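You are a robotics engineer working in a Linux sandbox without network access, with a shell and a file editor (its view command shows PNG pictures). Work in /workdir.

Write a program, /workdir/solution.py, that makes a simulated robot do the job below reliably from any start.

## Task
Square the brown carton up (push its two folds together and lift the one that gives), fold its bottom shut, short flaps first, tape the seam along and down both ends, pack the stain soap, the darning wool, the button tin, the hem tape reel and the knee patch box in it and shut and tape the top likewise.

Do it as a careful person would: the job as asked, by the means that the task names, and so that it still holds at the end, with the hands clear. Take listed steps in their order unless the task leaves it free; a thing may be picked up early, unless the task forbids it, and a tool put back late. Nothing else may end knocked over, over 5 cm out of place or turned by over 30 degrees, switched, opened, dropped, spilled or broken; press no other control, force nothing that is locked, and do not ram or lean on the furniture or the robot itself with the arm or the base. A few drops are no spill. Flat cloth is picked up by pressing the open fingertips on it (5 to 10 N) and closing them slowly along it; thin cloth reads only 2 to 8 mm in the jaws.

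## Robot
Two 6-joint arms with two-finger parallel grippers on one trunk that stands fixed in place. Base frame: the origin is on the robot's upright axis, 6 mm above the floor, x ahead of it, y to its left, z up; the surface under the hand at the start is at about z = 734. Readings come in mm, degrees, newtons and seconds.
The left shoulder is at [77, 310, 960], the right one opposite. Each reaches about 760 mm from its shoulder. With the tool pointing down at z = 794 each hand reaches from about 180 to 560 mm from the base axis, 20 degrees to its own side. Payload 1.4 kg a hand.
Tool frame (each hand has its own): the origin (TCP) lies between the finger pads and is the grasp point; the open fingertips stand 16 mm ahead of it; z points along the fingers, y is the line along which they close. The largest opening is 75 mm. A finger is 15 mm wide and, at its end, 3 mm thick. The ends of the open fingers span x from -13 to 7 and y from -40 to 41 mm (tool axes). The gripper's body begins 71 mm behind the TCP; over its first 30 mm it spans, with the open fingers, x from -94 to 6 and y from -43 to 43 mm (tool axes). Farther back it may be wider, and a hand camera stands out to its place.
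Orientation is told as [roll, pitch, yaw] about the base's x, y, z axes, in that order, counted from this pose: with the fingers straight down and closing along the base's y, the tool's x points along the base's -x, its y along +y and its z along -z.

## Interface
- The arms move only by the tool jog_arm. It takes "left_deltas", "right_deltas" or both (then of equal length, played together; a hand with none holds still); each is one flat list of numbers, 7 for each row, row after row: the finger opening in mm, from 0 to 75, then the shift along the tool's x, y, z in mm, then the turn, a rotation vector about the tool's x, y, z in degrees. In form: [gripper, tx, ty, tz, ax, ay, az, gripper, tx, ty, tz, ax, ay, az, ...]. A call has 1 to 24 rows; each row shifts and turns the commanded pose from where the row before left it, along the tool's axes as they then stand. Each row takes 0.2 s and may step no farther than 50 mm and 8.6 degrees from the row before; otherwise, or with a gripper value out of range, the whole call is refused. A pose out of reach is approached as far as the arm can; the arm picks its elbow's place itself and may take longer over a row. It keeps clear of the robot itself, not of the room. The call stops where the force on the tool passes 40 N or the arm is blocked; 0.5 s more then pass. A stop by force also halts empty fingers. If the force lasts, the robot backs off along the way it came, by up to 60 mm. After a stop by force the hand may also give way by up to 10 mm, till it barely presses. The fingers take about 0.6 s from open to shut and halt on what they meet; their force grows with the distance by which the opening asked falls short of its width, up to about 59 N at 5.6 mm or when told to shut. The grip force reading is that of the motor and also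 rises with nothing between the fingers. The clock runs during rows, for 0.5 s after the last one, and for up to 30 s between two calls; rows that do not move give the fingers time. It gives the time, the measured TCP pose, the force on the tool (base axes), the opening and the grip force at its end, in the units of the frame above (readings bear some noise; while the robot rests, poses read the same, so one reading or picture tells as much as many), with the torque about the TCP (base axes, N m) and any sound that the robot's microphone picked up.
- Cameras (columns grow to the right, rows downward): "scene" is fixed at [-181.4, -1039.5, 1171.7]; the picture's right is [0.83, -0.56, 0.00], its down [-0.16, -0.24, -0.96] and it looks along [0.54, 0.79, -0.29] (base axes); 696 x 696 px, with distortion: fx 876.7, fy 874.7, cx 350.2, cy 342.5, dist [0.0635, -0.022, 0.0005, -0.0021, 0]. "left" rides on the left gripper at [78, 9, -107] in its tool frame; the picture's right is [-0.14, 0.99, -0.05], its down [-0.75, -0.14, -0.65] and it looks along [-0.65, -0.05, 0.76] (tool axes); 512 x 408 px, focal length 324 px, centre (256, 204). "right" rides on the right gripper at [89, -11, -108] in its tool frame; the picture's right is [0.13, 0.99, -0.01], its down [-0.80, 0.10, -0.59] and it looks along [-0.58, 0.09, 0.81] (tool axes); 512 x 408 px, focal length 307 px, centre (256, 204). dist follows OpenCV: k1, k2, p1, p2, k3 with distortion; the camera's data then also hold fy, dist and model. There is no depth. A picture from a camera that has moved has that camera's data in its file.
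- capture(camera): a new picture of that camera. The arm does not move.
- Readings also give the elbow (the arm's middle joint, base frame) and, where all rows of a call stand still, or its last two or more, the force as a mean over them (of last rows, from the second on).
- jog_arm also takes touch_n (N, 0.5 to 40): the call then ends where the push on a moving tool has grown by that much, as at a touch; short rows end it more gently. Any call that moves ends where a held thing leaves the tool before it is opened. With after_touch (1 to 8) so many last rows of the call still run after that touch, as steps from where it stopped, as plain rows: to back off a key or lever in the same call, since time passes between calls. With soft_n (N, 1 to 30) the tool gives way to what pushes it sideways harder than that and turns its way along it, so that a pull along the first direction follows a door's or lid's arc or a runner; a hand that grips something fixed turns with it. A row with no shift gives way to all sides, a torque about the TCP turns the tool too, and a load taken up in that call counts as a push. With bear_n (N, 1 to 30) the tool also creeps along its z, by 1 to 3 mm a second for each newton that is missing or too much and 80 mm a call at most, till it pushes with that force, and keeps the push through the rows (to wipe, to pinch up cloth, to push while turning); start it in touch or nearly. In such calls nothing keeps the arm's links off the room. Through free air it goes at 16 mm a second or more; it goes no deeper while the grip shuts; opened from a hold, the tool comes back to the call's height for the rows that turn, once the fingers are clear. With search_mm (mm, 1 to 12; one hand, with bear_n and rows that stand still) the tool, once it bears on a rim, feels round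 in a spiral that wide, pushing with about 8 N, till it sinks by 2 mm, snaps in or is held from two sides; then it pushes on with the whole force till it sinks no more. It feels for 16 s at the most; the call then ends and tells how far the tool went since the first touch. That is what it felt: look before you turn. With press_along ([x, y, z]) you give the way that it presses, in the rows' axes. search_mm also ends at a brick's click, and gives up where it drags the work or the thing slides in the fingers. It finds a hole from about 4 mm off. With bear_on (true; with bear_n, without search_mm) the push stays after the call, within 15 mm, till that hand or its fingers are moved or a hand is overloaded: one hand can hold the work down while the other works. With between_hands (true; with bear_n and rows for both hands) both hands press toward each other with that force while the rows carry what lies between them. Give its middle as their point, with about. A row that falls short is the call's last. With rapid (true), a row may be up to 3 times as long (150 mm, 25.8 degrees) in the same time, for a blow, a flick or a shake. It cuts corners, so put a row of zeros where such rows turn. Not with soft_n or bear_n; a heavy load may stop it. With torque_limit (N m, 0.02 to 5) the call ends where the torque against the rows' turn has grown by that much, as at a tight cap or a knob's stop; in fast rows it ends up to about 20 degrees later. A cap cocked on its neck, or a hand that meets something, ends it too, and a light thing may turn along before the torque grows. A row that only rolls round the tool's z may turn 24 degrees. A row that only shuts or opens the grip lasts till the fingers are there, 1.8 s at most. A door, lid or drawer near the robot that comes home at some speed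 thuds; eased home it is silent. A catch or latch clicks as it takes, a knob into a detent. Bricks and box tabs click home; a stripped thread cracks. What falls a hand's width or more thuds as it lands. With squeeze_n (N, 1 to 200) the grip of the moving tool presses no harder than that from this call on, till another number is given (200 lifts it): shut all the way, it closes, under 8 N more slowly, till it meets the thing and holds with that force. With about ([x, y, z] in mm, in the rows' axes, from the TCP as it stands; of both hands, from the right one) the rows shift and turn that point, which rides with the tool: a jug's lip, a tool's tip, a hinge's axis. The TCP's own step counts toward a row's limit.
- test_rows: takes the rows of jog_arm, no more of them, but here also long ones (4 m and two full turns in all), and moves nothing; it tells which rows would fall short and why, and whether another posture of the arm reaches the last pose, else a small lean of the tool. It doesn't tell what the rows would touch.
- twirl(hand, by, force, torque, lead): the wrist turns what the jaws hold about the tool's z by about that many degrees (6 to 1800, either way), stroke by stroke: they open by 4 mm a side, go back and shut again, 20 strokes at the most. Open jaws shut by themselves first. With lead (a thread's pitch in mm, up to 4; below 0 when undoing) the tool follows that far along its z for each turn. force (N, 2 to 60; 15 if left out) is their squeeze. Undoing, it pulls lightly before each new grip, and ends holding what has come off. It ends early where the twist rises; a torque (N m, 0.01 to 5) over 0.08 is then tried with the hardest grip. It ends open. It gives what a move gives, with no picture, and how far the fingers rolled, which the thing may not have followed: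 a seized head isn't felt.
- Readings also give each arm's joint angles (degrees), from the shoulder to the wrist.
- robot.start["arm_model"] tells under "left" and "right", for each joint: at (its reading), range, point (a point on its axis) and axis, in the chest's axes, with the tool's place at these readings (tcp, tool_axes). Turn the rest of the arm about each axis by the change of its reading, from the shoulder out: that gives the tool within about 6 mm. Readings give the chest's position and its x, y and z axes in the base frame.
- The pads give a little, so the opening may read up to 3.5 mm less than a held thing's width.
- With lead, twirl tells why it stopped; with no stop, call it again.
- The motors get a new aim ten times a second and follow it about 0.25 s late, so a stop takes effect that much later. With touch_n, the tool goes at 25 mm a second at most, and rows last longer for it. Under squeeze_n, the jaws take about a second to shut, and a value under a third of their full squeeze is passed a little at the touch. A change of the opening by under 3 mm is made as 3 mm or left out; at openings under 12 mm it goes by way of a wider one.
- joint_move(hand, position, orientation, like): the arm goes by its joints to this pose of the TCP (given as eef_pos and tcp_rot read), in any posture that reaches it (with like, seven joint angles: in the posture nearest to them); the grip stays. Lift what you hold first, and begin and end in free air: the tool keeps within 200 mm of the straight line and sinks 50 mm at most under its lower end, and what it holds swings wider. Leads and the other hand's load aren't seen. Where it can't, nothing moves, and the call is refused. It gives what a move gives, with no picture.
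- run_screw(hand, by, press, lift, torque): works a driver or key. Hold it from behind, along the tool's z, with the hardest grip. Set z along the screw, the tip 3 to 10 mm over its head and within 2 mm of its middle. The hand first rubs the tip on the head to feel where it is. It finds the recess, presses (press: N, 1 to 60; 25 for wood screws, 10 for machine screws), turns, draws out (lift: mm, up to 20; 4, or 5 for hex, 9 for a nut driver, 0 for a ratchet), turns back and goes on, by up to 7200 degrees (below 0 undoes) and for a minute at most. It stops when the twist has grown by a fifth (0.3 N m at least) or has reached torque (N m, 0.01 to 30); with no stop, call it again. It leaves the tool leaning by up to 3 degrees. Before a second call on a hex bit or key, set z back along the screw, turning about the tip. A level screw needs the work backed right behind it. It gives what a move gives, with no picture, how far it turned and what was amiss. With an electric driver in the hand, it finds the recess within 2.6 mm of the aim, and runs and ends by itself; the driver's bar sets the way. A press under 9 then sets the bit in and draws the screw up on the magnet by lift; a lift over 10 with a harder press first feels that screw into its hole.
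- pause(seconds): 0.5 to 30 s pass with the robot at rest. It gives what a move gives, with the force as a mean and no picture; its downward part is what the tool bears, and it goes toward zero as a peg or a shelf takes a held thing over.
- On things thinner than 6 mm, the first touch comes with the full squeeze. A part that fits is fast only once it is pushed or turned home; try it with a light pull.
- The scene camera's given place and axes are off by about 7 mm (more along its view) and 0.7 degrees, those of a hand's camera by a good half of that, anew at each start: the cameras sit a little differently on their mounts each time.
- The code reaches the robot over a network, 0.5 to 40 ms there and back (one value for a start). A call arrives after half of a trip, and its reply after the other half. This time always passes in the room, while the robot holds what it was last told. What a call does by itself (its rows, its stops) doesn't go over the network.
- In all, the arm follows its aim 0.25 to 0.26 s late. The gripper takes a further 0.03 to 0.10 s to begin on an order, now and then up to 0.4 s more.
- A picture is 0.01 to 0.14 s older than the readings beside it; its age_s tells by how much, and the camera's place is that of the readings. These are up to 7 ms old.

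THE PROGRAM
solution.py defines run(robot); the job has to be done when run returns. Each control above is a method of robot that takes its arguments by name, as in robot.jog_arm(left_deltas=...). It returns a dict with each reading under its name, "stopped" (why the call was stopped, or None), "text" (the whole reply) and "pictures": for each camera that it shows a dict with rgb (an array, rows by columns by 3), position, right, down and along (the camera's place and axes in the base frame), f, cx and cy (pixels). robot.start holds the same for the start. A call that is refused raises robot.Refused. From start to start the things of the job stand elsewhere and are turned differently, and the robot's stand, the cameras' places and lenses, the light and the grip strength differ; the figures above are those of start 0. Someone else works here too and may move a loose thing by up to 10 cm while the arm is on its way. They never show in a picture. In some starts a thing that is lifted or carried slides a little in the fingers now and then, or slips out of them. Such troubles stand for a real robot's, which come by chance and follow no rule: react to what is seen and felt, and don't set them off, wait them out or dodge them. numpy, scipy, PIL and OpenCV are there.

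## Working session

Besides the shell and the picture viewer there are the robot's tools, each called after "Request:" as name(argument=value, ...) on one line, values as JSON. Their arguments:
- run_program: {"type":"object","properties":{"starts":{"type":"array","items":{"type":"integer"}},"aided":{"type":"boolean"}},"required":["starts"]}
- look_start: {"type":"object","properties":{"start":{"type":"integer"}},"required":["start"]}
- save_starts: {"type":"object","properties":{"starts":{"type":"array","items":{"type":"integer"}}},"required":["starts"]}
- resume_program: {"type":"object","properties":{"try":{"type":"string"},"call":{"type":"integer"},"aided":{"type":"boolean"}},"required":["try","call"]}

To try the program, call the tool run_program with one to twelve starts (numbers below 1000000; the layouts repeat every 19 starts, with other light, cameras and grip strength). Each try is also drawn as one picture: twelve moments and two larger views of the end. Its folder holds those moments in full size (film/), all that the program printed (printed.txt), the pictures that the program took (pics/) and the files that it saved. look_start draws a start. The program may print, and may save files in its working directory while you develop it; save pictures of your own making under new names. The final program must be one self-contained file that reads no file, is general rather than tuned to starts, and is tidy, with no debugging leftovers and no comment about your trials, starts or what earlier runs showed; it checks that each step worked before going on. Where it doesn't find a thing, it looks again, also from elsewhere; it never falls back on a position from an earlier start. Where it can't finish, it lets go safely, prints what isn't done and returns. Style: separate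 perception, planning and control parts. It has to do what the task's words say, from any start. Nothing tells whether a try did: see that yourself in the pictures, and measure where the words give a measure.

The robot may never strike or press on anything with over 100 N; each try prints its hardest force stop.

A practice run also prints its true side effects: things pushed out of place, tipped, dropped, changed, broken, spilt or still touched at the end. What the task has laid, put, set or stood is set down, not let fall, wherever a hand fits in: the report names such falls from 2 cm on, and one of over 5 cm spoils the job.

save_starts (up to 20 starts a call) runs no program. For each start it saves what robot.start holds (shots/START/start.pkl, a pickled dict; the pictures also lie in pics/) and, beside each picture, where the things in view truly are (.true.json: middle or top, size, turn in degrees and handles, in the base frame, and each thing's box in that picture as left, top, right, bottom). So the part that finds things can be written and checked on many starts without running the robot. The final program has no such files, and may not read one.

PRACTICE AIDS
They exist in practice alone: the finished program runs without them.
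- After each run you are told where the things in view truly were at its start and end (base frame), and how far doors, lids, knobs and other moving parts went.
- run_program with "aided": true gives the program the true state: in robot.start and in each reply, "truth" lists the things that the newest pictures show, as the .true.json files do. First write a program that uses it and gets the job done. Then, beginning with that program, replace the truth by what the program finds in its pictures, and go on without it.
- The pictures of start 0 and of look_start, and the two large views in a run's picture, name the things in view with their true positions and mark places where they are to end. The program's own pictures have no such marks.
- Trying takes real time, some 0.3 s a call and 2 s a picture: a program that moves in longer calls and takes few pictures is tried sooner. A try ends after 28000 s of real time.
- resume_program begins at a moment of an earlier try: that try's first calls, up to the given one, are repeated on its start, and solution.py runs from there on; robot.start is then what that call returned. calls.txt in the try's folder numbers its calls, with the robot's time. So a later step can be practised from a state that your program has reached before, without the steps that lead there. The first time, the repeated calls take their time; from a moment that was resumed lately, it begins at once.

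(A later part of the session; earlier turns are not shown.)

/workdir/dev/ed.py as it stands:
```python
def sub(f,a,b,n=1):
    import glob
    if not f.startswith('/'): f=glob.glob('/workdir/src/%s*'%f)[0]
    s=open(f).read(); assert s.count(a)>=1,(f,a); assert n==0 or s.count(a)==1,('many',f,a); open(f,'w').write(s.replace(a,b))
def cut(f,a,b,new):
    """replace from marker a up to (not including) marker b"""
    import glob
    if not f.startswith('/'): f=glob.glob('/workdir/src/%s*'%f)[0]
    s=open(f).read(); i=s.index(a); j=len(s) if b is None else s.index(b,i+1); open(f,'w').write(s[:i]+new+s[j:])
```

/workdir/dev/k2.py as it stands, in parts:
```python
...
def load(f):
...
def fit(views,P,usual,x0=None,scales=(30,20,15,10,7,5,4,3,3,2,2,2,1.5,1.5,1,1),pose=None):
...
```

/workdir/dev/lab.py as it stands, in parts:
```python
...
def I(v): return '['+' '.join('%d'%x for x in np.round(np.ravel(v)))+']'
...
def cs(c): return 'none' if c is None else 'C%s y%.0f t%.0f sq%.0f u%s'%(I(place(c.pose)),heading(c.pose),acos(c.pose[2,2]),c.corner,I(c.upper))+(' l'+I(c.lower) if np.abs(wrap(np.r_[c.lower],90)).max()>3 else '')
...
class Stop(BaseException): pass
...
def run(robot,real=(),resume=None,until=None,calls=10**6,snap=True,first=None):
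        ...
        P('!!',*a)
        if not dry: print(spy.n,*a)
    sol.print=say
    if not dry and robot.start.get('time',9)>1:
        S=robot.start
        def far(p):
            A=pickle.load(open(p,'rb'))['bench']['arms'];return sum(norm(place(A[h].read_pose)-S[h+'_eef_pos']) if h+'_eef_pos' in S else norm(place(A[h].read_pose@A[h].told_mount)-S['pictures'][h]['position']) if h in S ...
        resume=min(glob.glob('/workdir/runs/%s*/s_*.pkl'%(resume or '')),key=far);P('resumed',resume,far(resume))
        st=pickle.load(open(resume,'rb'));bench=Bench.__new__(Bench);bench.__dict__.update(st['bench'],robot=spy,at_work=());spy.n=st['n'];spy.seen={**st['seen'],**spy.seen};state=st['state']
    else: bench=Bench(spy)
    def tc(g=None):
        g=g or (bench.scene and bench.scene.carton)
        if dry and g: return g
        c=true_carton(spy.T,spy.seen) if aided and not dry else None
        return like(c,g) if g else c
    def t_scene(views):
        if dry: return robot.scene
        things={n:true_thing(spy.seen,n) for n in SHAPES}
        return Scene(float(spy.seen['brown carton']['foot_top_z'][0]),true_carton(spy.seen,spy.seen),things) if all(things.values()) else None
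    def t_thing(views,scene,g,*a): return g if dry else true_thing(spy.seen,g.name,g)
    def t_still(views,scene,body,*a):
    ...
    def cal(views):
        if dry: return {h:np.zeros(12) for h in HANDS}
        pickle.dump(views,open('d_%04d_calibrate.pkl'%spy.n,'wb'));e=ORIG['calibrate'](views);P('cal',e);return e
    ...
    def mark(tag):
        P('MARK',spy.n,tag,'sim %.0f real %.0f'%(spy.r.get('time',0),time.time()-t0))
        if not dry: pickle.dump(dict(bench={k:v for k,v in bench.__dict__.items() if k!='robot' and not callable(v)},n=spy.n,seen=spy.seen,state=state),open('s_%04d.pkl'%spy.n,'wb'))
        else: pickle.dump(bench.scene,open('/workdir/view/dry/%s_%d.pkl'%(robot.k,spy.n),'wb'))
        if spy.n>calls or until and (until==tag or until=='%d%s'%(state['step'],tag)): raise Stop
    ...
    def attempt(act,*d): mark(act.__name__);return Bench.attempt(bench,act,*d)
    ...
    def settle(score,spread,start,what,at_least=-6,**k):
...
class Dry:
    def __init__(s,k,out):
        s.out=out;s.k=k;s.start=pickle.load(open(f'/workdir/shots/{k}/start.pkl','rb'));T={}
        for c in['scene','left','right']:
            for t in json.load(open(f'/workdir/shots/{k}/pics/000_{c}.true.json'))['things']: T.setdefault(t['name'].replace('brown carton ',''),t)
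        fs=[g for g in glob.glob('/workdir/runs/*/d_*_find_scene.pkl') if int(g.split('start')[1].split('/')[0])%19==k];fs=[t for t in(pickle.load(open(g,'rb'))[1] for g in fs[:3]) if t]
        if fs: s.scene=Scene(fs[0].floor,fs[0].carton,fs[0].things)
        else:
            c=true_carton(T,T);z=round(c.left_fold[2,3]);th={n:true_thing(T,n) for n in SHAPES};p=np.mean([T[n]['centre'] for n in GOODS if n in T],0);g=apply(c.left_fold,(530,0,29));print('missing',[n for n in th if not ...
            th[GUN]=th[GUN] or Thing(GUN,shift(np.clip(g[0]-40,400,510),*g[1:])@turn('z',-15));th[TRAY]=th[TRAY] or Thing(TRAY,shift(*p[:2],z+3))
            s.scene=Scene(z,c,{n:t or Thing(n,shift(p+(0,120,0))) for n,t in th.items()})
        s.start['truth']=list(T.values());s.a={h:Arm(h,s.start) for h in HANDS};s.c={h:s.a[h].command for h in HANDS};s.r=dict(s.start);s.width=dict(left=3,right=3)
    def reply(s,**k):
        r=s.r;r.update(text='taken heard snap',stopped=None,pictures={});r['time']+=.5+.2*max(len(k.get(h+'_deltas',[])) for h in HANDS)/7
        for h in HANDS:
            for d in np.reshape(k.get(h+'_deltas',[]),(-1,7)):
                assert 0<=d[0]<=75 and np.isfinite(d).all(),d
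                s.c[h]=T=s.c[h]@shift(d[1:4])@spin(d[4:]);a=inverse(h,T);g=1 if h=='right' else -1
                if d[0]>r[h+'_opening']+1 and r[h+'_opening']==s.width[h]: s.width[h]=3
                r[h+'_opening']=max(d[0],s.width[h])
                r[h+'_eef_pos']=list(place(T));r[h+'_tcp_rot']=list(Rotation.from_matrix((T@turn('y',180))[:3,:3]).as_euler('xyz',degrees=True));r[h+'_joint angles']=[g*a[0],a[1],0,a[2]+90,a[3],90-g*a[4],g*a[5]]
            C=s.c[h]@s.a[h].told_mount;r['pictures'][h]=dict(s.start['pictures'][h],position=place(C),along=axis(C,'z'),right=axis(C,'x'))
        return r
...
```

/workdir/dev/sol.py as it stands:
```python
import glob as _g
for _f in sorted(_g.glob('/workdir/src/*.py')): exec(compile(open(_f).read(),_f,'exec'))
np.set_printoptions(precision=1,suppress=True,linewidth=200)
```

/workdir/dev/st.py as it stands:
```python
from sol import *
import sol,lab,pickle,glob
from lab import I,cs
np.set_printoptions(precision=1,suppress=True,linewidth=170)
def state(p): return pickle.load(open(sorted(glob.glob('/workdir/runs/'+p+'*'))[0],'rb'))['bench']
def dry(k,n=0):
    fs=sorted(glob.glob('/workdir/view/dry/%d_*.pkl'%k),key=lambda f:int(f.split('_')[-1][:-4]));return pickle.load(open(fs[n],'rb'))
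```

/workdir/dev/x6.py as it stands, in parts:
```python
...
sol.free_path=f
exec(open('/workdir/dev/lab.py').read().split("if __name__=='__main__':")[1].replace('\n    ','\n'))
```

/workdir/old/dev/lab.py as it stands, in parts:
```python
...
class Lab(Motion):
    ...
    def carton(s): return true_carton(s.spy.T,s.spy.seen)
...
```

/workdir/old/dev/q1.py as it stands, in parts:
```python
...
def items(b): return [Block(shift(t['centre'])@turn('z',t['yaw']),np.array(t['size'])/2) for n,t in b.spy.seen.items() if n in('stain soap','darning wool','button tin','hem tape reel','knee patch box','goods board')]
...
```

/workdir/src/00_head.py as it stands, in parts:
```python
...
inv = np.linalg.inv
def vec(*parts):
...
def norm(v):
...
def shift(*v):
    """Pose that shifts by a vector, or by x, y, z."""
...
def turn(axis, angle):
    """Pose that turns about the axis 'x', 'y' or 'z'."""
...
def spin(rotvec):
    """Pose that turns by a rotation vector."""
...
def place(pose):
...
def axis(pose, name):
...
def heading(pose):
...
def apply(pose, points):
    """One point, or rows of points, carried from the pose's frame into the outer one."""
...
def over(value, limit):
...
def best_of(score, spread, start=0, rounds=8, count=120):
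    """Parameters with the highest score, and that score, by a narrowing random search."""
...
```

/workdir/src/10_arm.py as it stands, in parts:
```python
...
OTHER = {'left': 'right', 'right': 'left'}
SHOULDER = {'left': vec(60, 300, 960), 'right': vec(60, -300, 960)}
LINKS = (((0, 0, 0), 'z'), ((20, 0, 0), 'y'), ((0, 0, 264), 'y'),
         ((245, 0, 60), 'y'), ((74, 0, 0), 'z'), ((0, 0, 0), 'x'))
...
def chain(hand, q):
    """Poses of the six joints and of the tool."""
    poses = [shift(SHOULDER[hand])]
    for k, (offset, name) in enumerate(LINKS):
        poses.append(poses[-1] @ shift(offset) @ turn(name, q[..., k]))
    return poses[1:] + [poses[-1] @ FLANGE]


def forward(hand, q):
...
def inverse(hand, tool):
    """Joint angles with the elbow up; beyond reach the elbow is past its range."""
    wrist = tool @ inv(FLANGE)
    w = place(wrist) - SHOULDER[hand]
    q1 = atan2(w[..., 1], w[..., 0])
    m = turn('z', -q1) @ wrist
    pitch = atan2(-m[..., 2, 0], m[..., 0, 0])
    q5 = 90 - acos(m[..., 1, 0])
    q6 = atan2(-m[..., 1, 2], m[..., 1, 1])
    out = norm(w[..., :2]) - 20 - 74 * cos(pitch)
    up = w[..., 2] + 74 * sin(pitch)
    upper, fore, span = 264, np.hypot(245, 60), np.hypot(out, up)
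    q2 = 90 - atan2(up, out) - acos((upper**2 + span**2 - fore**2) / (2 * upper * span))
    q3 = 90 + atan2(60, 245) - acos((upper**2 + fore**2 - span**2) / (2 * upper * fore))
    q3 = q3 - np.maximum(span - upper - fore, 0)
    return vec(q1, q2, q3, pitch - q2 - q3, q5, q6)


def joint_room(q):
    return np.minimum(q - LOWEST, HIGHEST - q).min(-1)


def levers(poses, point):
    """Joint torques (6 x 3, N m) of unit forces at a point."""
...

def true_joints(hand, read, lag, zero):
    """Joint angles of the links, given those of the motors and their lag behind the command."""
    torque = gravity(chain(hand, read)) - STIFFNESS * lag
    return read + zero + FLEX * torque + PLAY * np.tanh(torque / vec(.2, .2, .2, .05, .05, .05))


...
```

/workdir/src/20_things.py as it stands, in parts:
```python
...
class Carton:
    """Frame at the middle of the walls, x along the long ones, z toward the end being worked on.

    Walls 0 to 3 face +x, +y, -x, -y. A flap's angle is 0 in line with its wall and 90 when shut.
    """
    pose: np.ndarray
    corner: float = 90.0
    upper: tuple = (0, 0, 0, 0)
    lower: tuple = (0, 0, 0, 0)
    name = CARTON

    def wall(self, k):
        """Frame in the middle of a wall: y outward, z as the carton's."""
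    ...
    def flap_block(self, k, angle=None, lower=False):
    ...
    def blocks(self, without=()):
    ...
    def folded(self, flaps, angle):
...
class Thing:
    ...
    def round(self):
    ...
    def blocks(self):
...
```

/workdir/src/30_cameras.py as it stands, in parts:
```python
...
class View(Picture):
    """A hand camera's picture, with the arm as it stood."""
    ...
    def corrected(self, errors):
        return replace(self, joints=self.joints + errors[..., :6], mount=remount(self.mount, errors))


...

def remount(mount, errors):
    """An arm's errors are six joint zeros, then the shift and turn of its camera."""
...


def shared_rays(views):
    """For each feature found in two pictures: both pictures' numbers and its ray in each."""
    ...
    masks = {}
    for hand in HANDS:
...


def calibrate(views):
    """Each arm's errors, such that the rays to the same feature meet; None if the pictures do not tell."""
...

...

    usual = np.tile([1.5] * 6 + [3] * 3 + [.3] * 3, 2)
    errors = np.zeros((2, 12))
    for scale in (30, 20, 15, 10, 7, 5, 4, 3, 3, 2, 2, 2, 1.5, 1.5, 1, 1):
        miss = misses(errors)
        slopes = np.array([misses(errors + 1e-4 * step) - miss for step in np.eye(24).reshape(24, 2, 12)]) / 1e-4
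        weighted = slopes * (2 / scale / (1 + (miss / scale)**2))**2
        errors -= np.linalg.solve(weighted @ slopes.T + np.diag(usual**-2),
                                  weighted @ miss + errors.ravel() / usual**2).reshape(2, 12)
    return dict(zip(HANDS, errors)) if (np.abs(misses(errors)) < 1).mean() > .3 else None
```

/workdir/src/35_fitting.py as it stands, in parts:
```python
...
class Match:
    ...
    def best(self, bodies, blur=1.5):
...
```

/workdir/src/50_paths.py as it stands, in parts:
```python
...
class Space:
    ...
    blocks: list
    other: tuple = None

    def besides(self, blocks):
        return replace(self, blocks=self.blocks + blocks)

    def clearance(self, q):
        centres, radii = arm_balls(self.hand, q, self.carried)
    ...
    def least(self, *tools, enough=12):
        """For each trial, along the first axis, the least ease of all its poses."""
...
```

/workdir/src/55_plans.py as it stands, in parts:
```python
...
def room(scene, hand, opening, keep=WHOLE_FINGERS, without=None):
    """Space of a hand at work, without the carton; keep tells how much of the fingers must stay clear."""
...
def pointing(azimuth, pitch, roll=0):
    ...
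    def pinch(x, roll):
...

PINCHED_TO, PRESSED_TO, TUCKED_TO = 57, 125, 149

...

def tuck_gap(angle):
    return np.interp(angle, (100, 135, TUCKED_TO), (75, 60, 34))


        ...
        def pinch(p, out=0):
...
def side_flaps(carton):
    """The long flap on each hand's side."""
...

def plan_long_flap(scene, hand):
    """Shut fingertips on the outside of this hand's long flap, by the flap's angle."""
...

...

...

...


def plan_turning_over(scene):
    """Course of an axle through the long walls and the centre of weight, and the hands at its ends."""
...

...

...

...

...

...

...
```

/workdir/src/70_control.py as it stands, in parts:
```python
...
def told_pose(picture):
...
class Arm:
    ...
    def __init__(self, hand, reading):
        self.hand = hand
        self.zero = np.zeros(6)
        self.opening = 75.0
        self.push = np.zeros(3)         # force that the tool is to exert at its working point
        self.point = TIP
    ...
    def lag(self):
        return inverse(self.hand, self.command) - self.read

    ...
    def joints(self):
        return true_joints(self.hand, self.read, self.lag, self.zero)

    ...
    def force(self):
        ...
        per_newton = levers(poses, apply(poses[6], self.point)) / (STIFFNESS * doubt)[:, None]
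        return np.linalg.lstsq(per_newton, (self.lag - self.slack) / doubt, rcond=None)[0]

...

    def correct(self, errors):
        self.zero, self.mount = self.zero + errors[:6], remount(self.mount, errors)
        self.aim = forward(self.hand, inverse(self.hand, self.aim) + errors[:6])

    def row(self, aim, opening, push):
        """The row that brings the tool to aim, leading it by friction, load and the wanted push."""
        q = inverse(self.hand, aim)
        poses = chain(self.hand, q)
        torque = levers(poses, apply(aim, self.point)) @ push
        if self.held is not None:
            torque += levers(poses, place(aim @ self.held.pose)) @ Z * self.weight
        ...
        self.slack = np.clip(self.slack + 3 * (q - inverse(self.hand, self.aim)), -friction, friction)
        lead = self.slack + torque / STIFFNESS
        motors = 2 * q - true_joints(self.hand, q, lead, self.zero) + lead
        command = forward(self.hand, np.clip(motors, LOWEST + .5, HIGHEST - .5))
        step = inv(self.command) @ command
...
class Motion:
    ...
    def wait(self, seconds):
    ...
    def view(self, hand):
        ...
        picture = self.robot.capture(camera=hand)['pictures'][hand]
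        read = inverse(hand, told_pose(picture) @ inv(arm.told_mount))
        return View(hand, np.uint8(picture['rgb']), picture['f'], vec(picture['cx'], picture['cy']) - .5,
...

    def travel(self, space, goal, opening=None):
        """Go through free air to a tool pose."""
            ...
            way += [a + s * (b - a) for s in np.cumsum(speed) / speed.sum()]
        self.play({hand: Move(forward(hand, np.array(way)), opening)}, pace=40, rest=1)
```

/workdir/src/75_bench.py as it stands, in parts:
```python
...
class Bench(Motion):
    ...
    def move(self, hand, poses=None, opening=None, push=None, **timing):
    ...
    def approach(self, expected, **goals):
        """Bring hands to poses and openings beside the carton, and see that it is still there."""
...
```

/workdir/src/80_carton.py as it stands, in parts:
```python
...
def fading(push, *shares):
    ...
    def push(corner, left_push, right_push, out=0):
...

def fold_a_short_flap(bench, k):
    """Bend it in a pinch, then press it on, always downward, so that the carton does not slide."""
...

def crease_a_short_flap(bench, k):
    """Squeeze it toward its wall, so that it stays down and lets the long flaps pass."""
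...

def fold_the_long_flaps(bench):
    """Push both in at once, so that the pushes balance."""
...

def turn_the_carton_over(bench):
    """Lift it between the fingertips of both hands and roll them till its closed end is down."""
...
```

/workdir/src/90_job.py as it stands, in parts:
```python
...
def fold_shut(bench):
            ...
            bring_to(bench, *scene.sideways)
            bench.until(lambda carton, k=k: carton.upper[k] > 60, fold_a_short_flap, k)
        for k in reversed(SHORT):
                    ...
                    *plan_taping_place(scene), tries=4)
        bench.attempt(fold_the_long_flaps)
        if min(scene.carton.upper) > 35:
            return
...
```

```bash
cd /workdir && cat > dev/k3.py <<'E'
from k2 import *
def pose(v,e): return shift(e[12:15])@v.corrected(e[:12]).pose
for f in sorted(glob.glob('/workdir/runs/%s/d_*calibrate.pkl'%sys.argv[1])):
    views,P=load(f);print(f.split('/')[3])
    e,m,c=fit(views,P,np.r_[[1.5]*6,[3]*3,[.3]*3]);print('  ',c,(np.abs(m)<.4).sum(),e[:,:9].ravel())
    e,m,c=fit(views,P,np.r_[[1.5]*3,[2.5]*3,[3]*3,[.3]*3,[15]*3],pose=pose);print('  ',c,(np.abs(m)<.4).sum(),e[:,:9].ravel())
    d=[]
    for h,x in zip(HANDS,e):
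        T=shift(400,SHOULDER[h][1]*.6,850)@turn('y',180);q=inverse(h,T);d.append(place(T)-place(forward(h,q+x[:6])))
    print('   rel',e[0,12:]-e[1,12:],'pred',d[0]-d[1],d)
E
dev/py dev/k3.py '061_start*'
```

```text
061_start20
   [(940, 1132), (715, 797), (1056, 1138)] 1680 [-0.6  0.4 -0.4 -2.8 -0.3  0.6 -4.1 -1.7  5.6 -1.3  0.2 -0.2 -1.2  1.  -0.3  0.1  0.1  1.3]
   [(954, 1134), (720, 798), (1060, 1138)] 1712 [-0.1  0.1 -0.5 -2.6 -0.4  0.6 -3.4 -1.5  5.6 -0.2  0.2 -0.1 -1.4  1.  -0.2  0.6  0.2  1.5]
   rel [-7.2  7.9 -3. ] pred [-7.   8.4 -0.6] [array([-12.5,   5.4,   0.5]), array([-5.5, -3. ,  1.1])]
061_start21
   [(1150, 1350), (939, 1054), (1420, 1560)] 2283 [ 0.2  0.4 -0.4  1.2  0.2 -1.1 -0.6 -0.8  2.   0.3  0.2  0.1  0.8 -0.5 -1.7 -3.  -2.7  4.4]
   [(1156, 1347), (947, 1057), (1426, 1562)] 2294 [ 0.   0.5 -0.3  1.1  0.2 -1.2 -0.8 -0.7  2.   0.1  0.1 -0.1  1.  -0.5 -1.8 -2.9 -2.7  3.9]
   rel [ 1.6 -0.1  4. ] pred [ 0.2 -4.4  1.8] [array([ 3.5, -0.8,  1.3]), array([ 3.3,  3.6, -0.4])]
061_start22
   [(1434, 1655), (760, 896), (308, 393)] 1602 [-0.9 -0.1 -0.2  1.2 -0.4  1.3 -2.  -0.4  3.9 -0.5  0.7 -1.   4.5 -2.5  2.4  1.3 -1.6 -0.7]
   [(1436, 1655), (772, 895), (301, 392)] 1641 [-0.4  0.  -0.1  1.1 -0.4  1.3 -2.2 -0.5  3.9  0.1  0.3 -1.5  5.2 -2.5  2.6  2.5 -1.2 -0.9]
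   rel [-5.   2.   6.4] pred [-6.4 -7.1  5.7] [array([ 4.8,  1.3, -1.3]), array([11.2,  8.4, -7. ])]
061_start23
   [(1459, 1684), (1202, 1327), (830, 913)] 2369 [ 0.4  0.1 -0.7  2.7  0.5  4.6  0.2 -2.   4.7  0.2  0.1 -0.3  0.7  1.1  2.5 -3.9 -3.8  1.7]
   [(1461, 1684), (1201, 1326), (827, 914)] 2366 [ 0.2  0.1 -0.7  2.8  0.5  4.7  0.2 -2.2  4.7 -0.1  0.1 -0.2  0.6  1.1  2.6 -4.  -3.8  1.6]
   rel [ 2.6 -1.2 -0.2] pred [ 4.4 -4.7 -2.8] [array([ 6.5, -8.8, -3.7]), array([ 2.1, -4.1, -0.9])]
061_start24
   [(1324, 1552), (431, 505), (379, 472)] 1281 [ 0.5  0.7  0.2  0.2 -1.  -3.8  0.9 -0.3 -2.1 -0.5  0.8  0.4  0.1  1.3  0.1  2.   1.1  2.9]
   [(1324, 1552), (445, 511), (396, 471)] 1414 [ 0.2  0.7  0.3  0.1 -1.  -3.9  0.8 -0.  -1.9 -0.2  0.4 -0.3  0.9  1.4  0.3  0.3  1.9  0.9]
   rel [0.2 8.1 7.8] pred [-0.2  5.4  4.5] [array([3.4, 3.4, 4.9]), array([ 3.6, -2.1,  0.4])]
061_start25
   [(999, 1317), (884, 1094), (408, 495)] 1294 [-3.   0.8 -0.8 -5.5 -1.1 -0.7 -0.5 -2.   1.7 -3.9  0.6  0.1  1.9  0.8 -1.8 -1.9 -4.2  1.5]
   [(1027, 1319), (941, 1100), (439, 501)] 1433 [-0.6  0.8 -0.6 -5.9 -1.1 -0.7  0.6 -2.1  2.9 -0.9  0.3 -0.5  2.6  0.8 -1.6 -0.9 -4.7  2. ]
   rel [-28.5   7.3   7.3] pred [-30.1   8.1   7.8] [array([-23.2,  15.1,   5.4]), array([ 6.9,  7. , -2.4])]
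```

```bash
cd /workdir && ls runs/*/d_*calibrate.pkl | tr '\n' ' ' | sed 's/runs\///g;s/\/d_00.._calibrate.pkl//g'; cat > dev/k4.py <<'E'
from k2 import *
def pose(v,e): return shift(e[12:15])@v.corrected(e[:12]).pose
seen={}
for f in sorted(glob.glob('/workdir/runs/*/d_*calibrate.pkl')): seen[f.split('/')[3][4:]]=f
R={}
for k,f in seen.items():
    try: views,P=load(f)
    except Exception as x: print(k,x);continue
    R[k]=fit(views,P,np.r_[[.4,.6,.6],[2.5]*3,[3]*3,[.3]*3,[15]*3],pose=pose,scales=(30,20,12,7,5,3,2,2,1.5,1,1))[0]
pickle.dump(R,open('/workdir/view/k4.pkl','wb'))
E
dev/py dev/k4.py; dev/py - <<'E'
from st import *
from scipy.optimize import least_squares
R=pickle.load(open('/workdir/view/k4.pkl','rb'));E=np.array(list(R.values()));print(len(E));print('mean',E.mean((0,1)).round(2).tolist());print('sd',E.std((0,1)).round(2).tolist())
def res(x):
    d=[]
    for i,h in enumerate(HANDS):
        T=shift(x[0],x[1]*(1-2*i),x[2])@pointing(x[4]*(1-2*i),x[3]);q=inverse(h,T);d.append(place(T)-place(forward(h,q+E[:,i,:6])))
    return (E[:,0,12:]-E[:,1,12:]-d[0]+d[1])
x0=vec(400,180,850,90,0)*1.;print(res(x0).std(0),res(x0).mean(0));r=least_squares(lambda x:res(x).ravel(),x0);print(r.x,res(r.x).std(0),res(r.x).mean(0))
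E
```

```text
049_start0 049_start1 049_start2 050_start3 050_start4 050_start5 050_start7 060_start19 060_start20 060_start21 060_start22 061_start20 061_start21 061_start22 061_start23 061_start24 061_start25 14
mean [-0.0, 0.23, -0.42, 0.72, -0.03, 0.47, -0.32, -0.77, 1.37, 0.02, -0.01, 0.02, 0.0, -0.0, 0.0]
sd [0.2, 0.26, 0.4, 2.19, 1.28, 2.14, 3.28, 2.11, 3.14, 0.31, 0.19, 0.14, 5.69, 2.84, 2.07]
[1.6 3.1 1.6] [0.1 2.6 0.7]
[422.8 268.9 872.1  87.3 -14.2] [2.  1.5 1.5] [0.5 2.1 0.8]
```

```bash
cd /workdir && dev/py - <<'E'
from st import *
print(inverse('left',shift(420,300,870)@turn('y',180)))
from ed import *
sub('10',"SHOULDER = {'left': vec(60, 300, 960), 'right': vec(60, -300, 960)}\n","""MOUNTED = {'left': vec(60, 300, 960), 'right': vec(60, -300, 960)}
SHOULDER, ZERO = dict(MOUNTED), {hand: np.zeros(6) for hand in HANDS}       # set by the calibration
""")
sub('10',"turn(name, q[..., k]))","turn(name, q[..., k] + ZERO[hand][k]))")
sub('10',"    return vec(q1, q2, q3, pitch - q2 - q3, q5, q6)","    return vec(q1, q2, q3, pitch - q2 - q3, q5, q6) - ZERO[hand]")
sub('10',"def true_joints(hand, read, lag, zero):","def true_joints(hand, read, lag):")
sub('10',"read + zero + FLEX","read + FLEX")
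sub('30',"""    other: tuple

    @cached_property
    def pose(self):
        return forward(self.hand, self.joints) @ self.mount
""","""    pose: np.ndarray
""")
sub('30',"""        return replace(self, joints=self.joints + errors[..., :6], mount=remount(self.mount, errors))""",
"""        mount, tool = remount(self.mount, errors), forward(self.hand, self.joints + errors[:6])
        return replace(self, mount=mount, pose=shift(shoulder_error(errors)) @ tool @ mount)""")
cut('30','def remount','def shared_rays','''# An arm's errors are its six joint zeros, the shift and the turn of its camera, and the shift of its tool
# in the usual posture, where the readings are best.
USUAL_ERRORS = np.r_[.3, .5, .5, [2.2] * 3, [3] * 3, [.3] * 3, [2] * 3]
USUAL_POSTURE = chain('left', vec(0, 20, 20, 50, 0, 0))
DRIFT = np.radians(1000) * levers(USUAL_POSTURE, place(USUAL_POSTURE[-1]))


def remount(mount, errors):
    return shift(errors[6:9]) @ mount @ spin(errors[9:12])


def shoulder_error(errors):
    return errors[12:] - errors[:6] @ DRIFT


''')
sub('30',"""    usual = np.tile([1.5] * 6 + [3] * 3 + [.3] * 3, 2)
    errors = np.zeros((2, 12))""","""    usual, errors = np.tile(USUAL_ERRORS, 2), np.zeros((2, 15))""")
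sub('30',"np.eye(24).reshape(24, 2, 12)","np.eye(30).reshape(30, 2, 15)")
sub('30',".reshape(2, 12)",".reshape(2, 15)")
sub('70',"        self.zero = np.zeros(6)\n","        SHOULDER[hand], ZERO[hand] = MOUNTED[hand], np.zeros(6)\n")
E
grep -n "command\|read_pose\|told" src/7*.py dev/lab.py | cut -c1-60 | wc -l; sed -n 1,30p src/00_head.py
```

```text
[ 0.  32.6 -2.2 59.6  0.  -0. ]
20
"""Square, close, tape, pack and seal a carton with a two-armed robot.

Units are mm, degrees and newtons. Poses are 4 x 4 matrices in the base frame;
most functions also take stacks of them.
"""
from collections import namedtuple
from contextlib import suppress
from dataclasses import dataclass, replace
from functools import cache, cached_property, partial
from itertools import compress, product

import cv2
import numpy as np
from scipy.spatial.transform import Rotation

# ============================================================== geometry

X, Y, Z = np.eye(3)
inv = np.linalg.inv


def vec(*parts):
    return np.stack(np.broadcast_arrays(*parts), -1).astype(float)


def norm(v):
    return np.linalg.norm(v, axis=-1)


def unit(v):
```

```bash
cd /workdir
dev/py - <<'E'
from ed import *
sub('30',"vec(0, 20, 20, 50, 0, 0)","vec(0, 32, -2, 60, 0, 0)")
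sub('10',"def joint_room(q):",'''def told_tool(hand, q):
    """The tool's pose as the robot reckons it, without the calibration."""
    return shift(MOUNTED[hand] - SHOULDER[hand]) @ forward(hand, q - ZERO[hand])


def told_joints(hand, tool):
    return inverse(hand, shift(SHOULDER[hand] - MOUNTED[hand]) @ tool) + ZERO[hand]


def joint_room(q):''')
sub('70',"return inverse(self.hand, self.command) - self.read","return told_joints(self.hand, self.command) - self.read")
sub('70',"self.lag, self.zero)","self.lag)")
sub('70',"(self.lag - self.slack) / doubt","(self.lag - self.slack - self.sag) / doubt")
sub('70',"        self.opening = 75.0\n","        self.sag = np.zeros(6)          # lag of the joints that is left over in free air\n        self.opening = 75.0\n")
cut('70',"    def correct(self, errors):","    def row(",'''    def correct(self, errors):
        q = inverse(self.hand, self.aim)
        SHOULDER[self.hand], ZERO[self.hand] = MOUNTED[self.hand] + shoulder_error(errors), errors[:6]
        self.aim, self.mount = forward(self.hand, q), remount(self.mount, errors)

    def learn_sag(self):
        if self.held is None and not self.push.any():
            self.sag = self.sag + .1 * np.clip(self.lag - self.slack - self.sag, -.5, .5)

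''')
sub('70',"lead = self.slack + torque / STIFFNESS","lead = self.slack + self.sag + torque / STIFFNESS")
sub('70',"lead, self.zero) + lead","lead) + lead")
sub('70',"command = forward(self.hand, np.clip","command = told_tool(self.hand, np.clip")
cut('70',"        read = inverse(hand, told_pose","    def travel",'''        q = true_joints(hand, told_joints(hand, told_pose(picture) @ inv(arm.told_mount)), arm.lag)
        return View(hand, np.uint8(picture['rgb']), picture['f'], vec(picture['cx'], picture['cy']) - .5,
                    q, arm.mount, arm.gap, forward(hand, q) @ arm.mount)

''')
sub('70',"pace=40, rest=1)","pace=40, rest=1)\n        self.arms[hand].learn_sag()")
L='/workdir/dev/lab.py'
sub(L,"if dry: return {h:np.zeros(12) for h in HANDS}","if dry: return {h:robot.rng.normal(size=15)*USUAL_ERRORS*(robot.k>18) for h in HANDS}")
sub(L,"s.out=out;s.k=k;","s.out=out;s.k=k;s.rng=np.random.default_rng(k);k%=19;")
sub(L,"n=spy.n,seen=spy.seen,state=state)","n=spy.n,seen=spy.seen,state=state,cal=(dict(SHOULDER),dict(ZERO)))")
sub(L,"state=st['state']\n","state=st['state']\n        for h,a in bench.arms.items():\n            if 'cal' in st: SHOULDER[h],ZERO[h]=st['cal'][0][h],st['cal'][1][h]\n            else: ZERO[h],a.sag=a.zero,np.zeros(6)\n")
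sub('/workdir/dev/st.py',"def state(p): return pickle.load(open(sorted(glob.glob('/workdir/runs/'+p+'*'))[0],'rb'))['bench']","""def state(p):
    st=pickle.load(open(sorted(glob.glob('/workdir/runs/'+p+'*'))[0],'rb'))
    if 'cal' in st: SHOULDER.update(st['cal'][0]);ZERO.update(st['cal'][1])
    return st['bench']""")
sub('/workdir/dev/st.py',"return pickle.load(open(fs[n],'rb'))","return [s for s in (pickle.load(open(f,'rb')) for f in fs) if s][n]")
E
grep -n "SHOULDER" src/*.py | cut -c1-140; dev/py - <<'E'
from st import *
print([ (k,I(apply(dry(k,0).carton.left_fold,(124,-125,0))[:2]),round(heading(dry(k,0).carton.pose))) for k in range(19)])
E
cat dev/dryall; sed -n '/^def best_of/,/^class/p' src/00_head.py
```

```text
src/10_arm.py:6:SHOULDER, ZERO = dict(MOUNTED), {hand: np.zeros(6) for hand in HANDS}       # set by the calibration
src/10_arm.py:24:    poses = [shift(SHOULDER[hand])]
src/10_arm.py:37:    w = place(wrist) - SHOULDER[hand]
src/10_arm.py:54:    return shift(MOUNTED[hand] - SHOULDER[hand]) @ forward(hand, q - ZERO[hand])
src/10_arm.py:58:    return inverse(hand, shift(SHOULDER[hand] - MOUNTED[hand]) @ tool) + ZERO[hand]
src/70_control.py:12:        SHOULDER[hand], ZERO[hand] = MOUNTED[hand], np.zeros(6)
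src/70_control.py:79:        SHOULDER[self.hand], ZERO[self.hand] = MOUNTED[self.hand] + shoulder_error(errors), errors[:6]
src/82_things.py:7:    bearing = atan2(*(SHOULDER[nearer] - place(thing.pose))[1::-1])
[(0, '[382 -190]', -72), (1, '[331 -129]', -117), (2, '[367 -166]', -104), (3, '[294 -216]', -99), (4, '[395 -41]', -99), (5, '[343 -116]', -98), (6, '[365 -84]', -84), (7, '[372 -141]', -88), (8, '[400 -55]', -95), (9, '[364 -183]', -89), (10, '[403 -155]', -81), (11, '[345 -159]', -97), (12, '[386 -154]', -72), (13, '[386 -191]', -72), (14, '[326 -241]', -97), (15, '[361 -49]', -86), (16, '[405 -242]', -62), (17, '[338 -299]', -82), (18, '[311 -290]', -91)]
#!/bin/bash
cd /workdir; (dev/py dev/lab.py 0 1 2 3 4 5 6 7 8 9 > /tmp/o1 2>&1 &  dev/py dev/lab.py 10 11 12 13 14 15 16 17 18 > /tmp/o2 2>&1; wait); cat /tmp/o1 /tmp/o2 | sed 's/The carton is packed and sealed./OK/; s/Setback: //g; s/no posture was found to/NP/g; s/real.*cpu [0-9]*//' | cut -c1-300
def best_of(score, spread, start=0, rounds=8, count=120):
    """Parameters with the highest score, and that score, by a narrowing random search."""
    rng = np.random.default_rng(0)
    spread = np.array(spread, float)
    kept = np.atleast_2d(start + 0 * spread)
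    for k in range(rounds):
        size = count * (3 if k == 0 else 1)
        trials = kept[rng.integers(len(kept), size=size)] + rng.normal(size=(size, len(spread))) * spread * .62**k
        trials = np.r_[kept, trials]
        scores = score(trials)
        kept = trials[np.argsort(-scores)[:rounds + 1 - k]]
    return kept[0], scores.max()


class Trouble(Exception):
```

```bash
cd /workdir && dev/py - <<'E'
from ed import *
sub('/workdir/dev/lab.py',"a=inverse(h,T);g=1","a=told_joints(h,T);g=1")
E
cat > dev/p1.py <<'E'
from st import *
import sys
def plan(scene,k,hand,PIN,PRS,xmax=45,tw=.03):
    carton = scene.carton
    gap=lambda angle: np.interp(angle, (PIN, PIN + 1, PIN + 20), (3, 15, 40))
    pinched, pressed = np.linspace(carton.upper[k], PIN, 3), np.linspace(PIN + 8, PRS, 4)
    shut, apart = (room(scene, hand, opening, BUT_TIPS).besides(carton.blocks([k])) for opening in (4, 40))
    flap = replace(room(scene, hand, 40, BUT_PADS), blocks=[carton.flap_block(k, pressed)])
    usual = np.r_[0, 0, -PIN * axis(carton.flap(k), 'x'), 0]
    def tool(x, angle, out=0, turned_as=None):
        turned_as = angle if turned_as is None else turned_as + 0 * angle
        side = np.where(x[..., 5] > 0, 1, -1)
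        axes = carton.flap(k, np.minimum(turned_as, PIN)) @ turn('y', 180 + x[..., 1])
        axes = axes @ turn('z', 90 - 90 * side)
        axes = spin(x[..., 2:5] * np.interp(turned_as, (PIN, 110), (0, 1))[..., None]) @ axes
        at = place(carton.flap(k, angle) @ shift(x[..., 0], 1.5, 58 + out))
        return shift(at - place(axes)) @ axes @ shift(-TIP) @ shift(0, -side * gap(turned_as) / 2, 0)
    def score(x):
        late = tool(x[:, None], pressed)
        ease = np.min([shut.least(tool(x[:, None], pinched)), apart.least(late, tool(x, pinched[0], 30)), 2 * flap.least(late)], 0)
        return ease - np.abs(x[:, :2]) @ (.02, tw) - over(np.abs(x[:, 0]), xmax) - .02 * norm((x - usual)[:, 2:5])
    return best_of(score, (25, 25, 15, 15, 25, 1), usual, rounds=9)
sc=state('060_start19/s_0226')['scene'];c=sc.carton;print(cs(c),side_flaps(c))
for PIN in (45,51,57):
  for first in (1,0):
    for k in LONG:
      sc.carton=c if first else c.folded([4-k],48)
      print(PIN,'first' if first else 'second',k,[(h[0],I(r[0]),round(r[1])) for h in HANDS for r in [plan(sc,k,h,PIN,88)]])
E
dev/py dev/p1.py
```

```text
C[460 -191 860] y175 t1 sq87 u[91 -1 91 -1] {'left': 3, 'right': 1}
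45 first 1 [('l', '[30 84 69 8 8 0]', 2), ('r', '[0 24 87 -1 9 -3]', 9)]
45 first 3 [('l', '[-14 -70 -71 6 2 1]', 6), ('r', '[0 -23 -86 15 0 1]', 9)]
45 second 1 [('l', '[45 85 68 1 9 0]', -2), ('r', '[1 18 76 3 20 -1]', -4)]
45 second 3 [('l', '[0 -69 -63 8 -23 0]', -8), ('r', '[-4 -18 -72 23 -21 2]', -4)]
51 first 1 [('l', '[31 84 67 9 -12 0]', -3), ('r', '[0 54 67 -13 47 -1]', -4)]
51 first 3 [('l', '[-39 -84 -86 29 -3 0]', 3), ('r', '[-1 -54 -96 19 5 2]', -3)]
51 second 1 [('l', '[-1 88 67 6 -21 0]', -15), ('r', '[0 19 97 -3 -37 0]', -6)]
51 second 3 [('l', '[-42 -69 -70 24 -20 0]', -6), ('r', '[0 -16 -103 5 -6 2]', -6)]
57 first 1 [('l', '[29 83 90 3 -7 0]', -5), ('r', '[0 29 73 -7 12 -1]', -12)]
57 first 3 [('l', '[0 -73 -66 -4 0 2]', -14), ('r', '[1 -62 -61 2 -10 2]', -9)]
57 second 1 [('l', '[38 85 85 2 8 0]', -7), ('r', '[45 61 70 2 11 -1]', -4)]
57 second 3 [('l', '[-31 -78 -62 3 -16 1]', -15), ('r', '[7 -37 -40 -5 7 2]', -10)]
```

```bash
cd /workdir && sed -i 's/(3, 15, 40))/(3, 15, G))/; s/(4, 40))/(4, G))/; s/hand, 40, BUT/hand, G, BUT/; s/(PIN, 110)/(PIN, END)/' dev/p1.py && dev/py - <<'E'
s=open('dev/p1.py').read();s=s[:s.index('for PIN in')]
exec(s)
for PIN,G,END in ((45,30,88),(45,30,75),(47,30,75),(45,36,70)):
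  for first in (1,0):
    for k in LONG:
      sc.carton=c if first else c.folded([4-k],48)
      print(PIN,G,END,'first' if first else 'second',k,[(h[0],I(r[0]),round(r[1])) for h in ['right'] for r in [plan(sc,k,h,PIN,88)]])
E
dev/seg 060 19 144 163 140
```

```text
C[460 -191 860] y175 t1 sq87 u[91 -1 91 -1] {'left': 3, 'right': 1}
45 30 88 first 1 [('r', '[0 25 53 -4 0 -1]', 10)]
45 30 88 first 3 [('r', '[0 -24 -53 7 0 1]', 10)]
45 30 88 second 1 [('r', '[2 27 107 2 22 -1]', 5)]
45 30 88 second 3 [('r', '[28 -25 -106 -3 -4 0]', 3)]
45 30 75 first 1 [('r', '[0 25 45 -4 -1 -1]', 10)]
45 30 75 first 3 [('r', '[0 -25 -45 3 1 1]', 10)]
45 30 75 second 1 [('r', '[13 27 85 14 64 0]', 9)]
45 30 75 second 3 [('r', '[11 -35 -99 0 -18 1]', 7)]
47 30 75 first 1 [('r', '[3 59 47 -3 -1 -2]', 6)]
47 30 75 first 3 [('r', '[-3 -59 -43 1 -7 1]', 6)]
47 30 75 second 1 [('r', '[0 30 97 8 37 -1]', 8)]
47 30 75 second 3 [('r', '[11 -39 -105 10 -8 1]', 6)]
45 36 70 first 1 [('r', '[0 24 45 -4 -1 -1]', 10)]
45 36 70 first 3 [('r', '[0 -25 -45 4 1 1]', 10)]
45 36 70 second 1 [('r', '[9 35 77 18 61 -1]', 9)]
45 36 70 second 3 [('r', '[26 -24 -114 -1 21 1]', 6)]
144 fold_a_s:123 R[417 -297 960] m[2 -2 5] F[0 0 1] g40
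145 pinch:117 C[425 -196 864] y-86 t0 sq86 u[2 1 0 1] R[419 -297 961] m[0 -2 5] F[0 0 1] g2
147 fold_a_s:126 C[426 -193 864] y-86 t0 sq87 u[57 0 0 1] R[419 -250 937] m[-1 -4 2] F[0 0 -7] g2
148 fold_a_s:128 C[426 -193 864] y-86 t0 sq87 u[62 0 0 1] R[417 -245 927] m[0 -4 6] F[0 1 -6] g15
149 fold_a_s:131 C[426 -193 864] y-86 t0 sq87 u[72 0 0 1] R[417 -241 917] m[1 -2 9] F[0 1 -6] g23
150 fold_a_s:131 C[426 -193 864] y-86 t0 sq87 u[75 0 0 1] R[416 -237 912] m[1 0 7] F[0 1 -6] g30
151 fold_a_s:131 C[426 -193 864] y-86 t0 sq87 u[81 0 0 1] R[415 -233 907] m[2 2 6] F[0 1 -6] g37
152 fold_a_s:131 C[426 -193 864] y-86 t0 sq87 u[93 0 0 1] R[415 -229 898] m[2 2 10] F[0 1 -5] g40
153 fold_a_s:131 C[426 -193 864] y-86 t0 sq88 u[96 0 0 1] R[415 -229 897] m[2 3 7] F[0 1 -6] g40
154 fold_a_s:131 C[426 -193 864] y-86 t0 sq88 u[104 0 0 1] R[415 -230 893] m[1 5 8] F[-1 1 -6] g40
155 fold_a_s:131 C[426 -193 864] y-86 t0 sq88 u[112 0 0 1] R[415 -231 890] m[2 7 7] F[-1 1 -6] g40
156 fold_a_s:131 C[426 -193 864] y-86 t0 sq88 u[120 0 0 1] R[415 -233 886] m[1 8 8] F[-1 1 -4] g40
157 fold_a_s:131 C[426 -193 864] y-86 t0 sq88 u[124 0 0 1] R[414 -233 883] m[3 7 7] F[0 0 -3] g40
158 fold_a_s:131 C[426 -193 864] y-86 t0 sq88 u[130 0 0 1] R[413 -234 879] m[3 6 7] F[0 0 -3] g40
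159 fold_a_s:131 C[426 -193 864] y-86 t0 sq88 u[134 0 0 1] R[412 -233 874] m[4 3 6] F[0 -1 -3] g40
160 fold_a_s:131 C[421 -203 864] y-83 t0 sq87 u[133 0 0 1] R[411 -237 870] m[6 3 6] F[0 -1 -2] g40
162 fold_a_s:137 C[422 -206 864] y-83 t0 sq87 u[78 0 0 1] R[418 -226 935] m[-1 1 4] F[0 0 2] g40
```

```bash
cd /workdir && cp -r src old/src_ctx8 && dev/py - <<'E'
from ed import *
cut('55',"PINCHED_TO, PRESSED_TO, TUCKED_TO","def tuck_gap",'''# How far a flap is bent in the pinch, how far it is pressed, how wide the fingers open for that, and the force.
Bend = namedtuple('Bend', 'pinched pressed gap force')
BENDS = 2 * (Bend(57, 125, 40, 7), Bend(45, 88, 30, 10))
TUCKED_TO = 149


def fold_gap(bend, angle):
    return np.interp(angle - bend.pinched, (0, 1, 20), (3, 15, bend.gap))


def plan_fold(scene, k):
    """The right hand on a flap, by the flap's angle: it pinches first, then presses with one finger."""
    carton, bend = scene.carton, BENDS[k]
    pinched, pressed = np.linspace(carton.upper[k], bend.pinched, 3), np.linspace(bend.pinched + 8, bend.pressed, 5)
    shut, apart = (room(scene, 'right', opening, BUT_TIPS).besides(carton.blocks([k])) for opening in (4, bend.gap))
    flap = replace(room(scene, 'right', bend.gap, BUT_PADS), blocks=[carton.flap_block(k, pressed)])
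    usual = np.r_[0, 0, -bend.pinched * axis(carton.flap(k), 'x'), 0]

    def tool(x, angle, out=0, turned_as=None):
        turned_as = angle if turned_as is None else turned_as + 0 * angle
        righted = np.clip(1.3 * (turned_as - bend.pinched) / (bend.pressed - bend.pinched), 0, 1)
        side = np.where(x[..., 5] > 0, 1, -1)
        axes = carton.flap(k, np.minimum(turned_as, bend.pinched)) @ turn('y', 180 + x[..., 1])
        axes = spin(x[..., 2:5] * righted[..., None]) @ axes @ turn('z', 90 - 90 * side)
        at = place(carton.flap(k, angle) @ shift(x[..., 0], 1.5, 58 + out))
        return shift(at - place(axes)) @ axes @ shift(-TIP) @ shift(0, -side * fold_gap(bend, turned_as) / 2, 0)

    def score(x):
        late = tool(x[:, None], pressed)
        ease = np.min([shut.least(tool(x[:, None], pinched)), apart.least(late, tool(x, pinched[0], 30)),
                       2 * flap.least(late)], 0)
        cost = np.abs(x[:, :2]) @ (.02, .03) + over(np.abs(x[:, 0]), 45) + .02 * norm((x - usual)[:, 2:5])
        return np.minimum(ease, 3 + ease / 4) - cost

    x = settle(score, (25, 25, 15, 15, 25, 1), usual, 'fold a flap', rounds=9)
    return lambda *where, **more: tool(x, *where, **more)


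''')
cut('55',"def plan_long_flap","def plan_turning_over","")
cut('80',"def fold_the_long_flaps","def turn_the_carton_over","")
cut('80',"def fold_a_short_flap","def crease_a_short_flap",'''def fold_a_flap(bench, k):
    """Bend it in a pinch, then press it on, always downward, so that the carton does not slide."""
    carton, right, bend = bench.scene.carton, bench.right, BENDS[k]
    tool, first = plan_fold(bench.scene, k), min(carton.upper[k], bend.pinched)

    def down(angle):
        outward = np.interp(angle, (20, 48, 57, 90, 130), (0, .33, .22, 0, -.25))
        return -Z - outward[..., None] * axis(carton.wall(k), 'y')

    bench.approach(replace(carton.folded([k], .62 * bend.pressed), corner=90), right=(tool(first, 30), 40))
    bench.move('right', tool(first), pace=8)
    bench.pinch('right')
    angles = np.linspace(first, bend.pinched, 6)[1:]
    bench.move('right', tool(angles), push=fading(bend.force * down(angles), .45, .6, .75, .9, 1), pace=6, rest=1)
    angles = np.linspace(bend.pinched + 1, bend.pressed, (bend.pressed - bend.pinched) // 5)
    bench.move('right', tool(angles[0]), fold_gap(bend, angles[0]), rest=2)
    right.pinching = False
    for angle in angles[1:]:
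        force = np.clip(.7 - right.force[2], .7 * bend.force, bend.force + 4)
        bench.move('right', tool(angle), fold_gap(bend, angle), force * down(angle), pace=12, rows=2)
        if norm(right.miss) > 24:
            break
    bench.wait(8 if k in SHORT else 4)
    back = tool(angle - vec(15, 30, 45), turned_as=angle)
    bench.move('right', np.r_[back, shift(20 * Z) @ back[-1:]], push=fading(right.push, .55, .2, 0, 0), pace=6)


''')
sub('90',"fold_a_short_flap","fold_a_flap")
sub('90',"        bench.attempt(fold_the_long_flaps)\n","        for k in LONG:\n            bench.attempt(fold_a_flap, k)\n")
E
cat > dev/h1.py <<'E'
for k in (3,1): b.attempt(fold_a_flap,k)
mark('x')
raise Stop
E
dev/use "first='h1.py',real='all',resume='060_start19'"
```

```text
(no output)
```

Request:
resume_program(try="060_start19", call=226, aided=true)

```text
start 19: the program ran to its end; ended at 548 s after 38 calls; force stops 0; side effects: none; picture: runs/064_start19/film.png
truly, at the start (base frame, mm): stain soap middle [551.0, 109.0, 757.0], turned -174.0 degrees; brown carton inside top [454.0, -152.0, 816.0], turned -72.0 degrees; darning wool middle [459.0, 69.0, 763.0], turned 110.0 degrees; button tin middle [356.0, 53.0, 757.0], turned -112.0 degrees; hem tape reel middle [458.0, 171.0, 757.0], turned 121.0 degrees; knee patch box middle [358.0, 139.0, 754.0], turned -122.0 degrees; brown carton left bottom flap middle [405.0, -131.0, 746.0], turned to 0.0 degrees (shut 90.0, open 0.0); brown carton front bottom flap middle [412.0, -166.0, 739.0], turned to 0.0 degrees (shut 90.0, open 0.0); brown carton left wall middle [486.0, -105.0, 746.0], turned to 2.0 degrees (shut 90.0, open 0.0); brown carton back bottom flap middle [458.0, -308.0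, 748.0], turned to 0.0 degrees (shut 90.0, open 0.0); brown carton left top flap middle [567.0, -79.0, 746.0], turned to 0.0 degrees (shut 90.0, open 0.0); brown carton right bottom flap middle [472.0, -341.0, 742.0], turned to -0.0 degrees (shut 90.0, open 0.0); brown carton back wall middle [542.0, -281.0, 748.0], turned to 178.0 degrees (shut 90.0, open 0.0); brown carton front top flap middle [581.0, -111.0, 739.0], turned to 0.0 degrees (shut 90.0, open 0.0); goods board middle [461.0, 110.0, 740.0], turned -85.0 degrees; brown carton right wall middle [553.0, -315.0, 742.0], turned to 2.0 degrees (shut 90.0, open 0.0)
truly, at the end (base frame, mm): brown carton middle [351.0, -55.0, 864.0], turned -151.0 degrees; brown carton inside top [388.0, -122.0, 909.0], turned -151.0 degrees; darning wool middle [459.0, 69.0, 763.0], turned 110.0 degrees; hem tape reel middle [458.0, 171.0, 757.0], turned 121.0 degrees; knee patch box middle [358.0, 139.0, 754.0], turned -122.0 degrees; brown carton back bottom flap middle [414.0, -182.0, 951.0], turned to 18.7 degrees (shut 90.0, open 0.0); brown carton front bottom flap middle [366.0, -82.0, 938.0], turned to 52.1 degrees (shut 90.0, open 0.0); brown carton right bottom flap middle [322.0, -161.0, 911.0], turned to 90.1 degrees (shut 90.0, open 0.0); brown carton right wall middle [288.0, -179.0, 864.0], turned to 87.4 degrees (shut 90.0, open 0.0); brown carton back wall middle [420.0, -193.0, 864.0], turned to 92.6 degrees (shut 90.0, open 0.0); brown carton left bottom flap middle [449.0, -87.0, 910.0], turned to 91.5 degrees (shut 90.0, open 0.0); brown carton right top flap middle [288.0, -178.0, 779.0], turned to -0.0 degrees (shut 90.0, open 0.0); brown carton left wall middle [483.0, -69.0, 864.0], turned to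 87.4 degrees (shut 90.0, open 0.0); brown carton front top flap middle [351.0, -56.0, 775.0], turned to 1.6 degrees (shut 90.0, open 0.0); brown carton back top flap middle [420.0, -192.0, 775.0], turned to 1.1 degrees (shut 90.0, open 0.0); brown carton left top flap middle [483.0, -69.0, 779.0], turned to 0.0 degrees (shut 90.0, open 0.0)
truly, parts that move: brown carton left bottom flap turns from 90 (shut) to 0 (open) degrees: 0 at the start, 0 to 153 on the way, 91.5 at the end; brown carton front bottom flap turns from 90 (shut) to 0 (open) degrees: 0 at the start, -4.6 to 90.4 on the way, 52.1 at the end; brown carton left wall turns from 90 (shut) to 0 (open) degrees: 2 at the start, 2 to 135 on the way, 87.4 at the end; brown carton back bottom flap turns from 90 (shut) to 0 (open) degrees: 0 at the start, -9.8 to 45.9 on the way, 18.7 at the end; brown carton left top flap turns from 90 (shut) to 0 (open) degrees: 0 at the start, 0 to 0 on the way, 0 at the end; brown carton right bottom flap turns from 90 (shut) to 0 (open) degrees: -0 at the start, -0 to 151.5 on the way, 90.1 at the end; brown carton back wall turns from 90 (shut) to 0 (open) degrees: 178 at the start, 45 to 178 on the way, 92.6 at the end; brown carton front top flap turns from 90 (shut) to 0 (open) degrees: 0 at the start, -2.7 to 2.9 on the way, 1.6 at the end
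```

```bash
cd /workdir && dev/seg 063 19 226 300 140 | grep -v "go:4"; tail -3 runs/063*/log.txt
```

```text
awk: fatal: cannot open file `/workdir/runs/063_start19/log.txt' for reading: No such file or directory
tail: cannot open 'runs/063*/log.txt' for reading: No such file or directory
```

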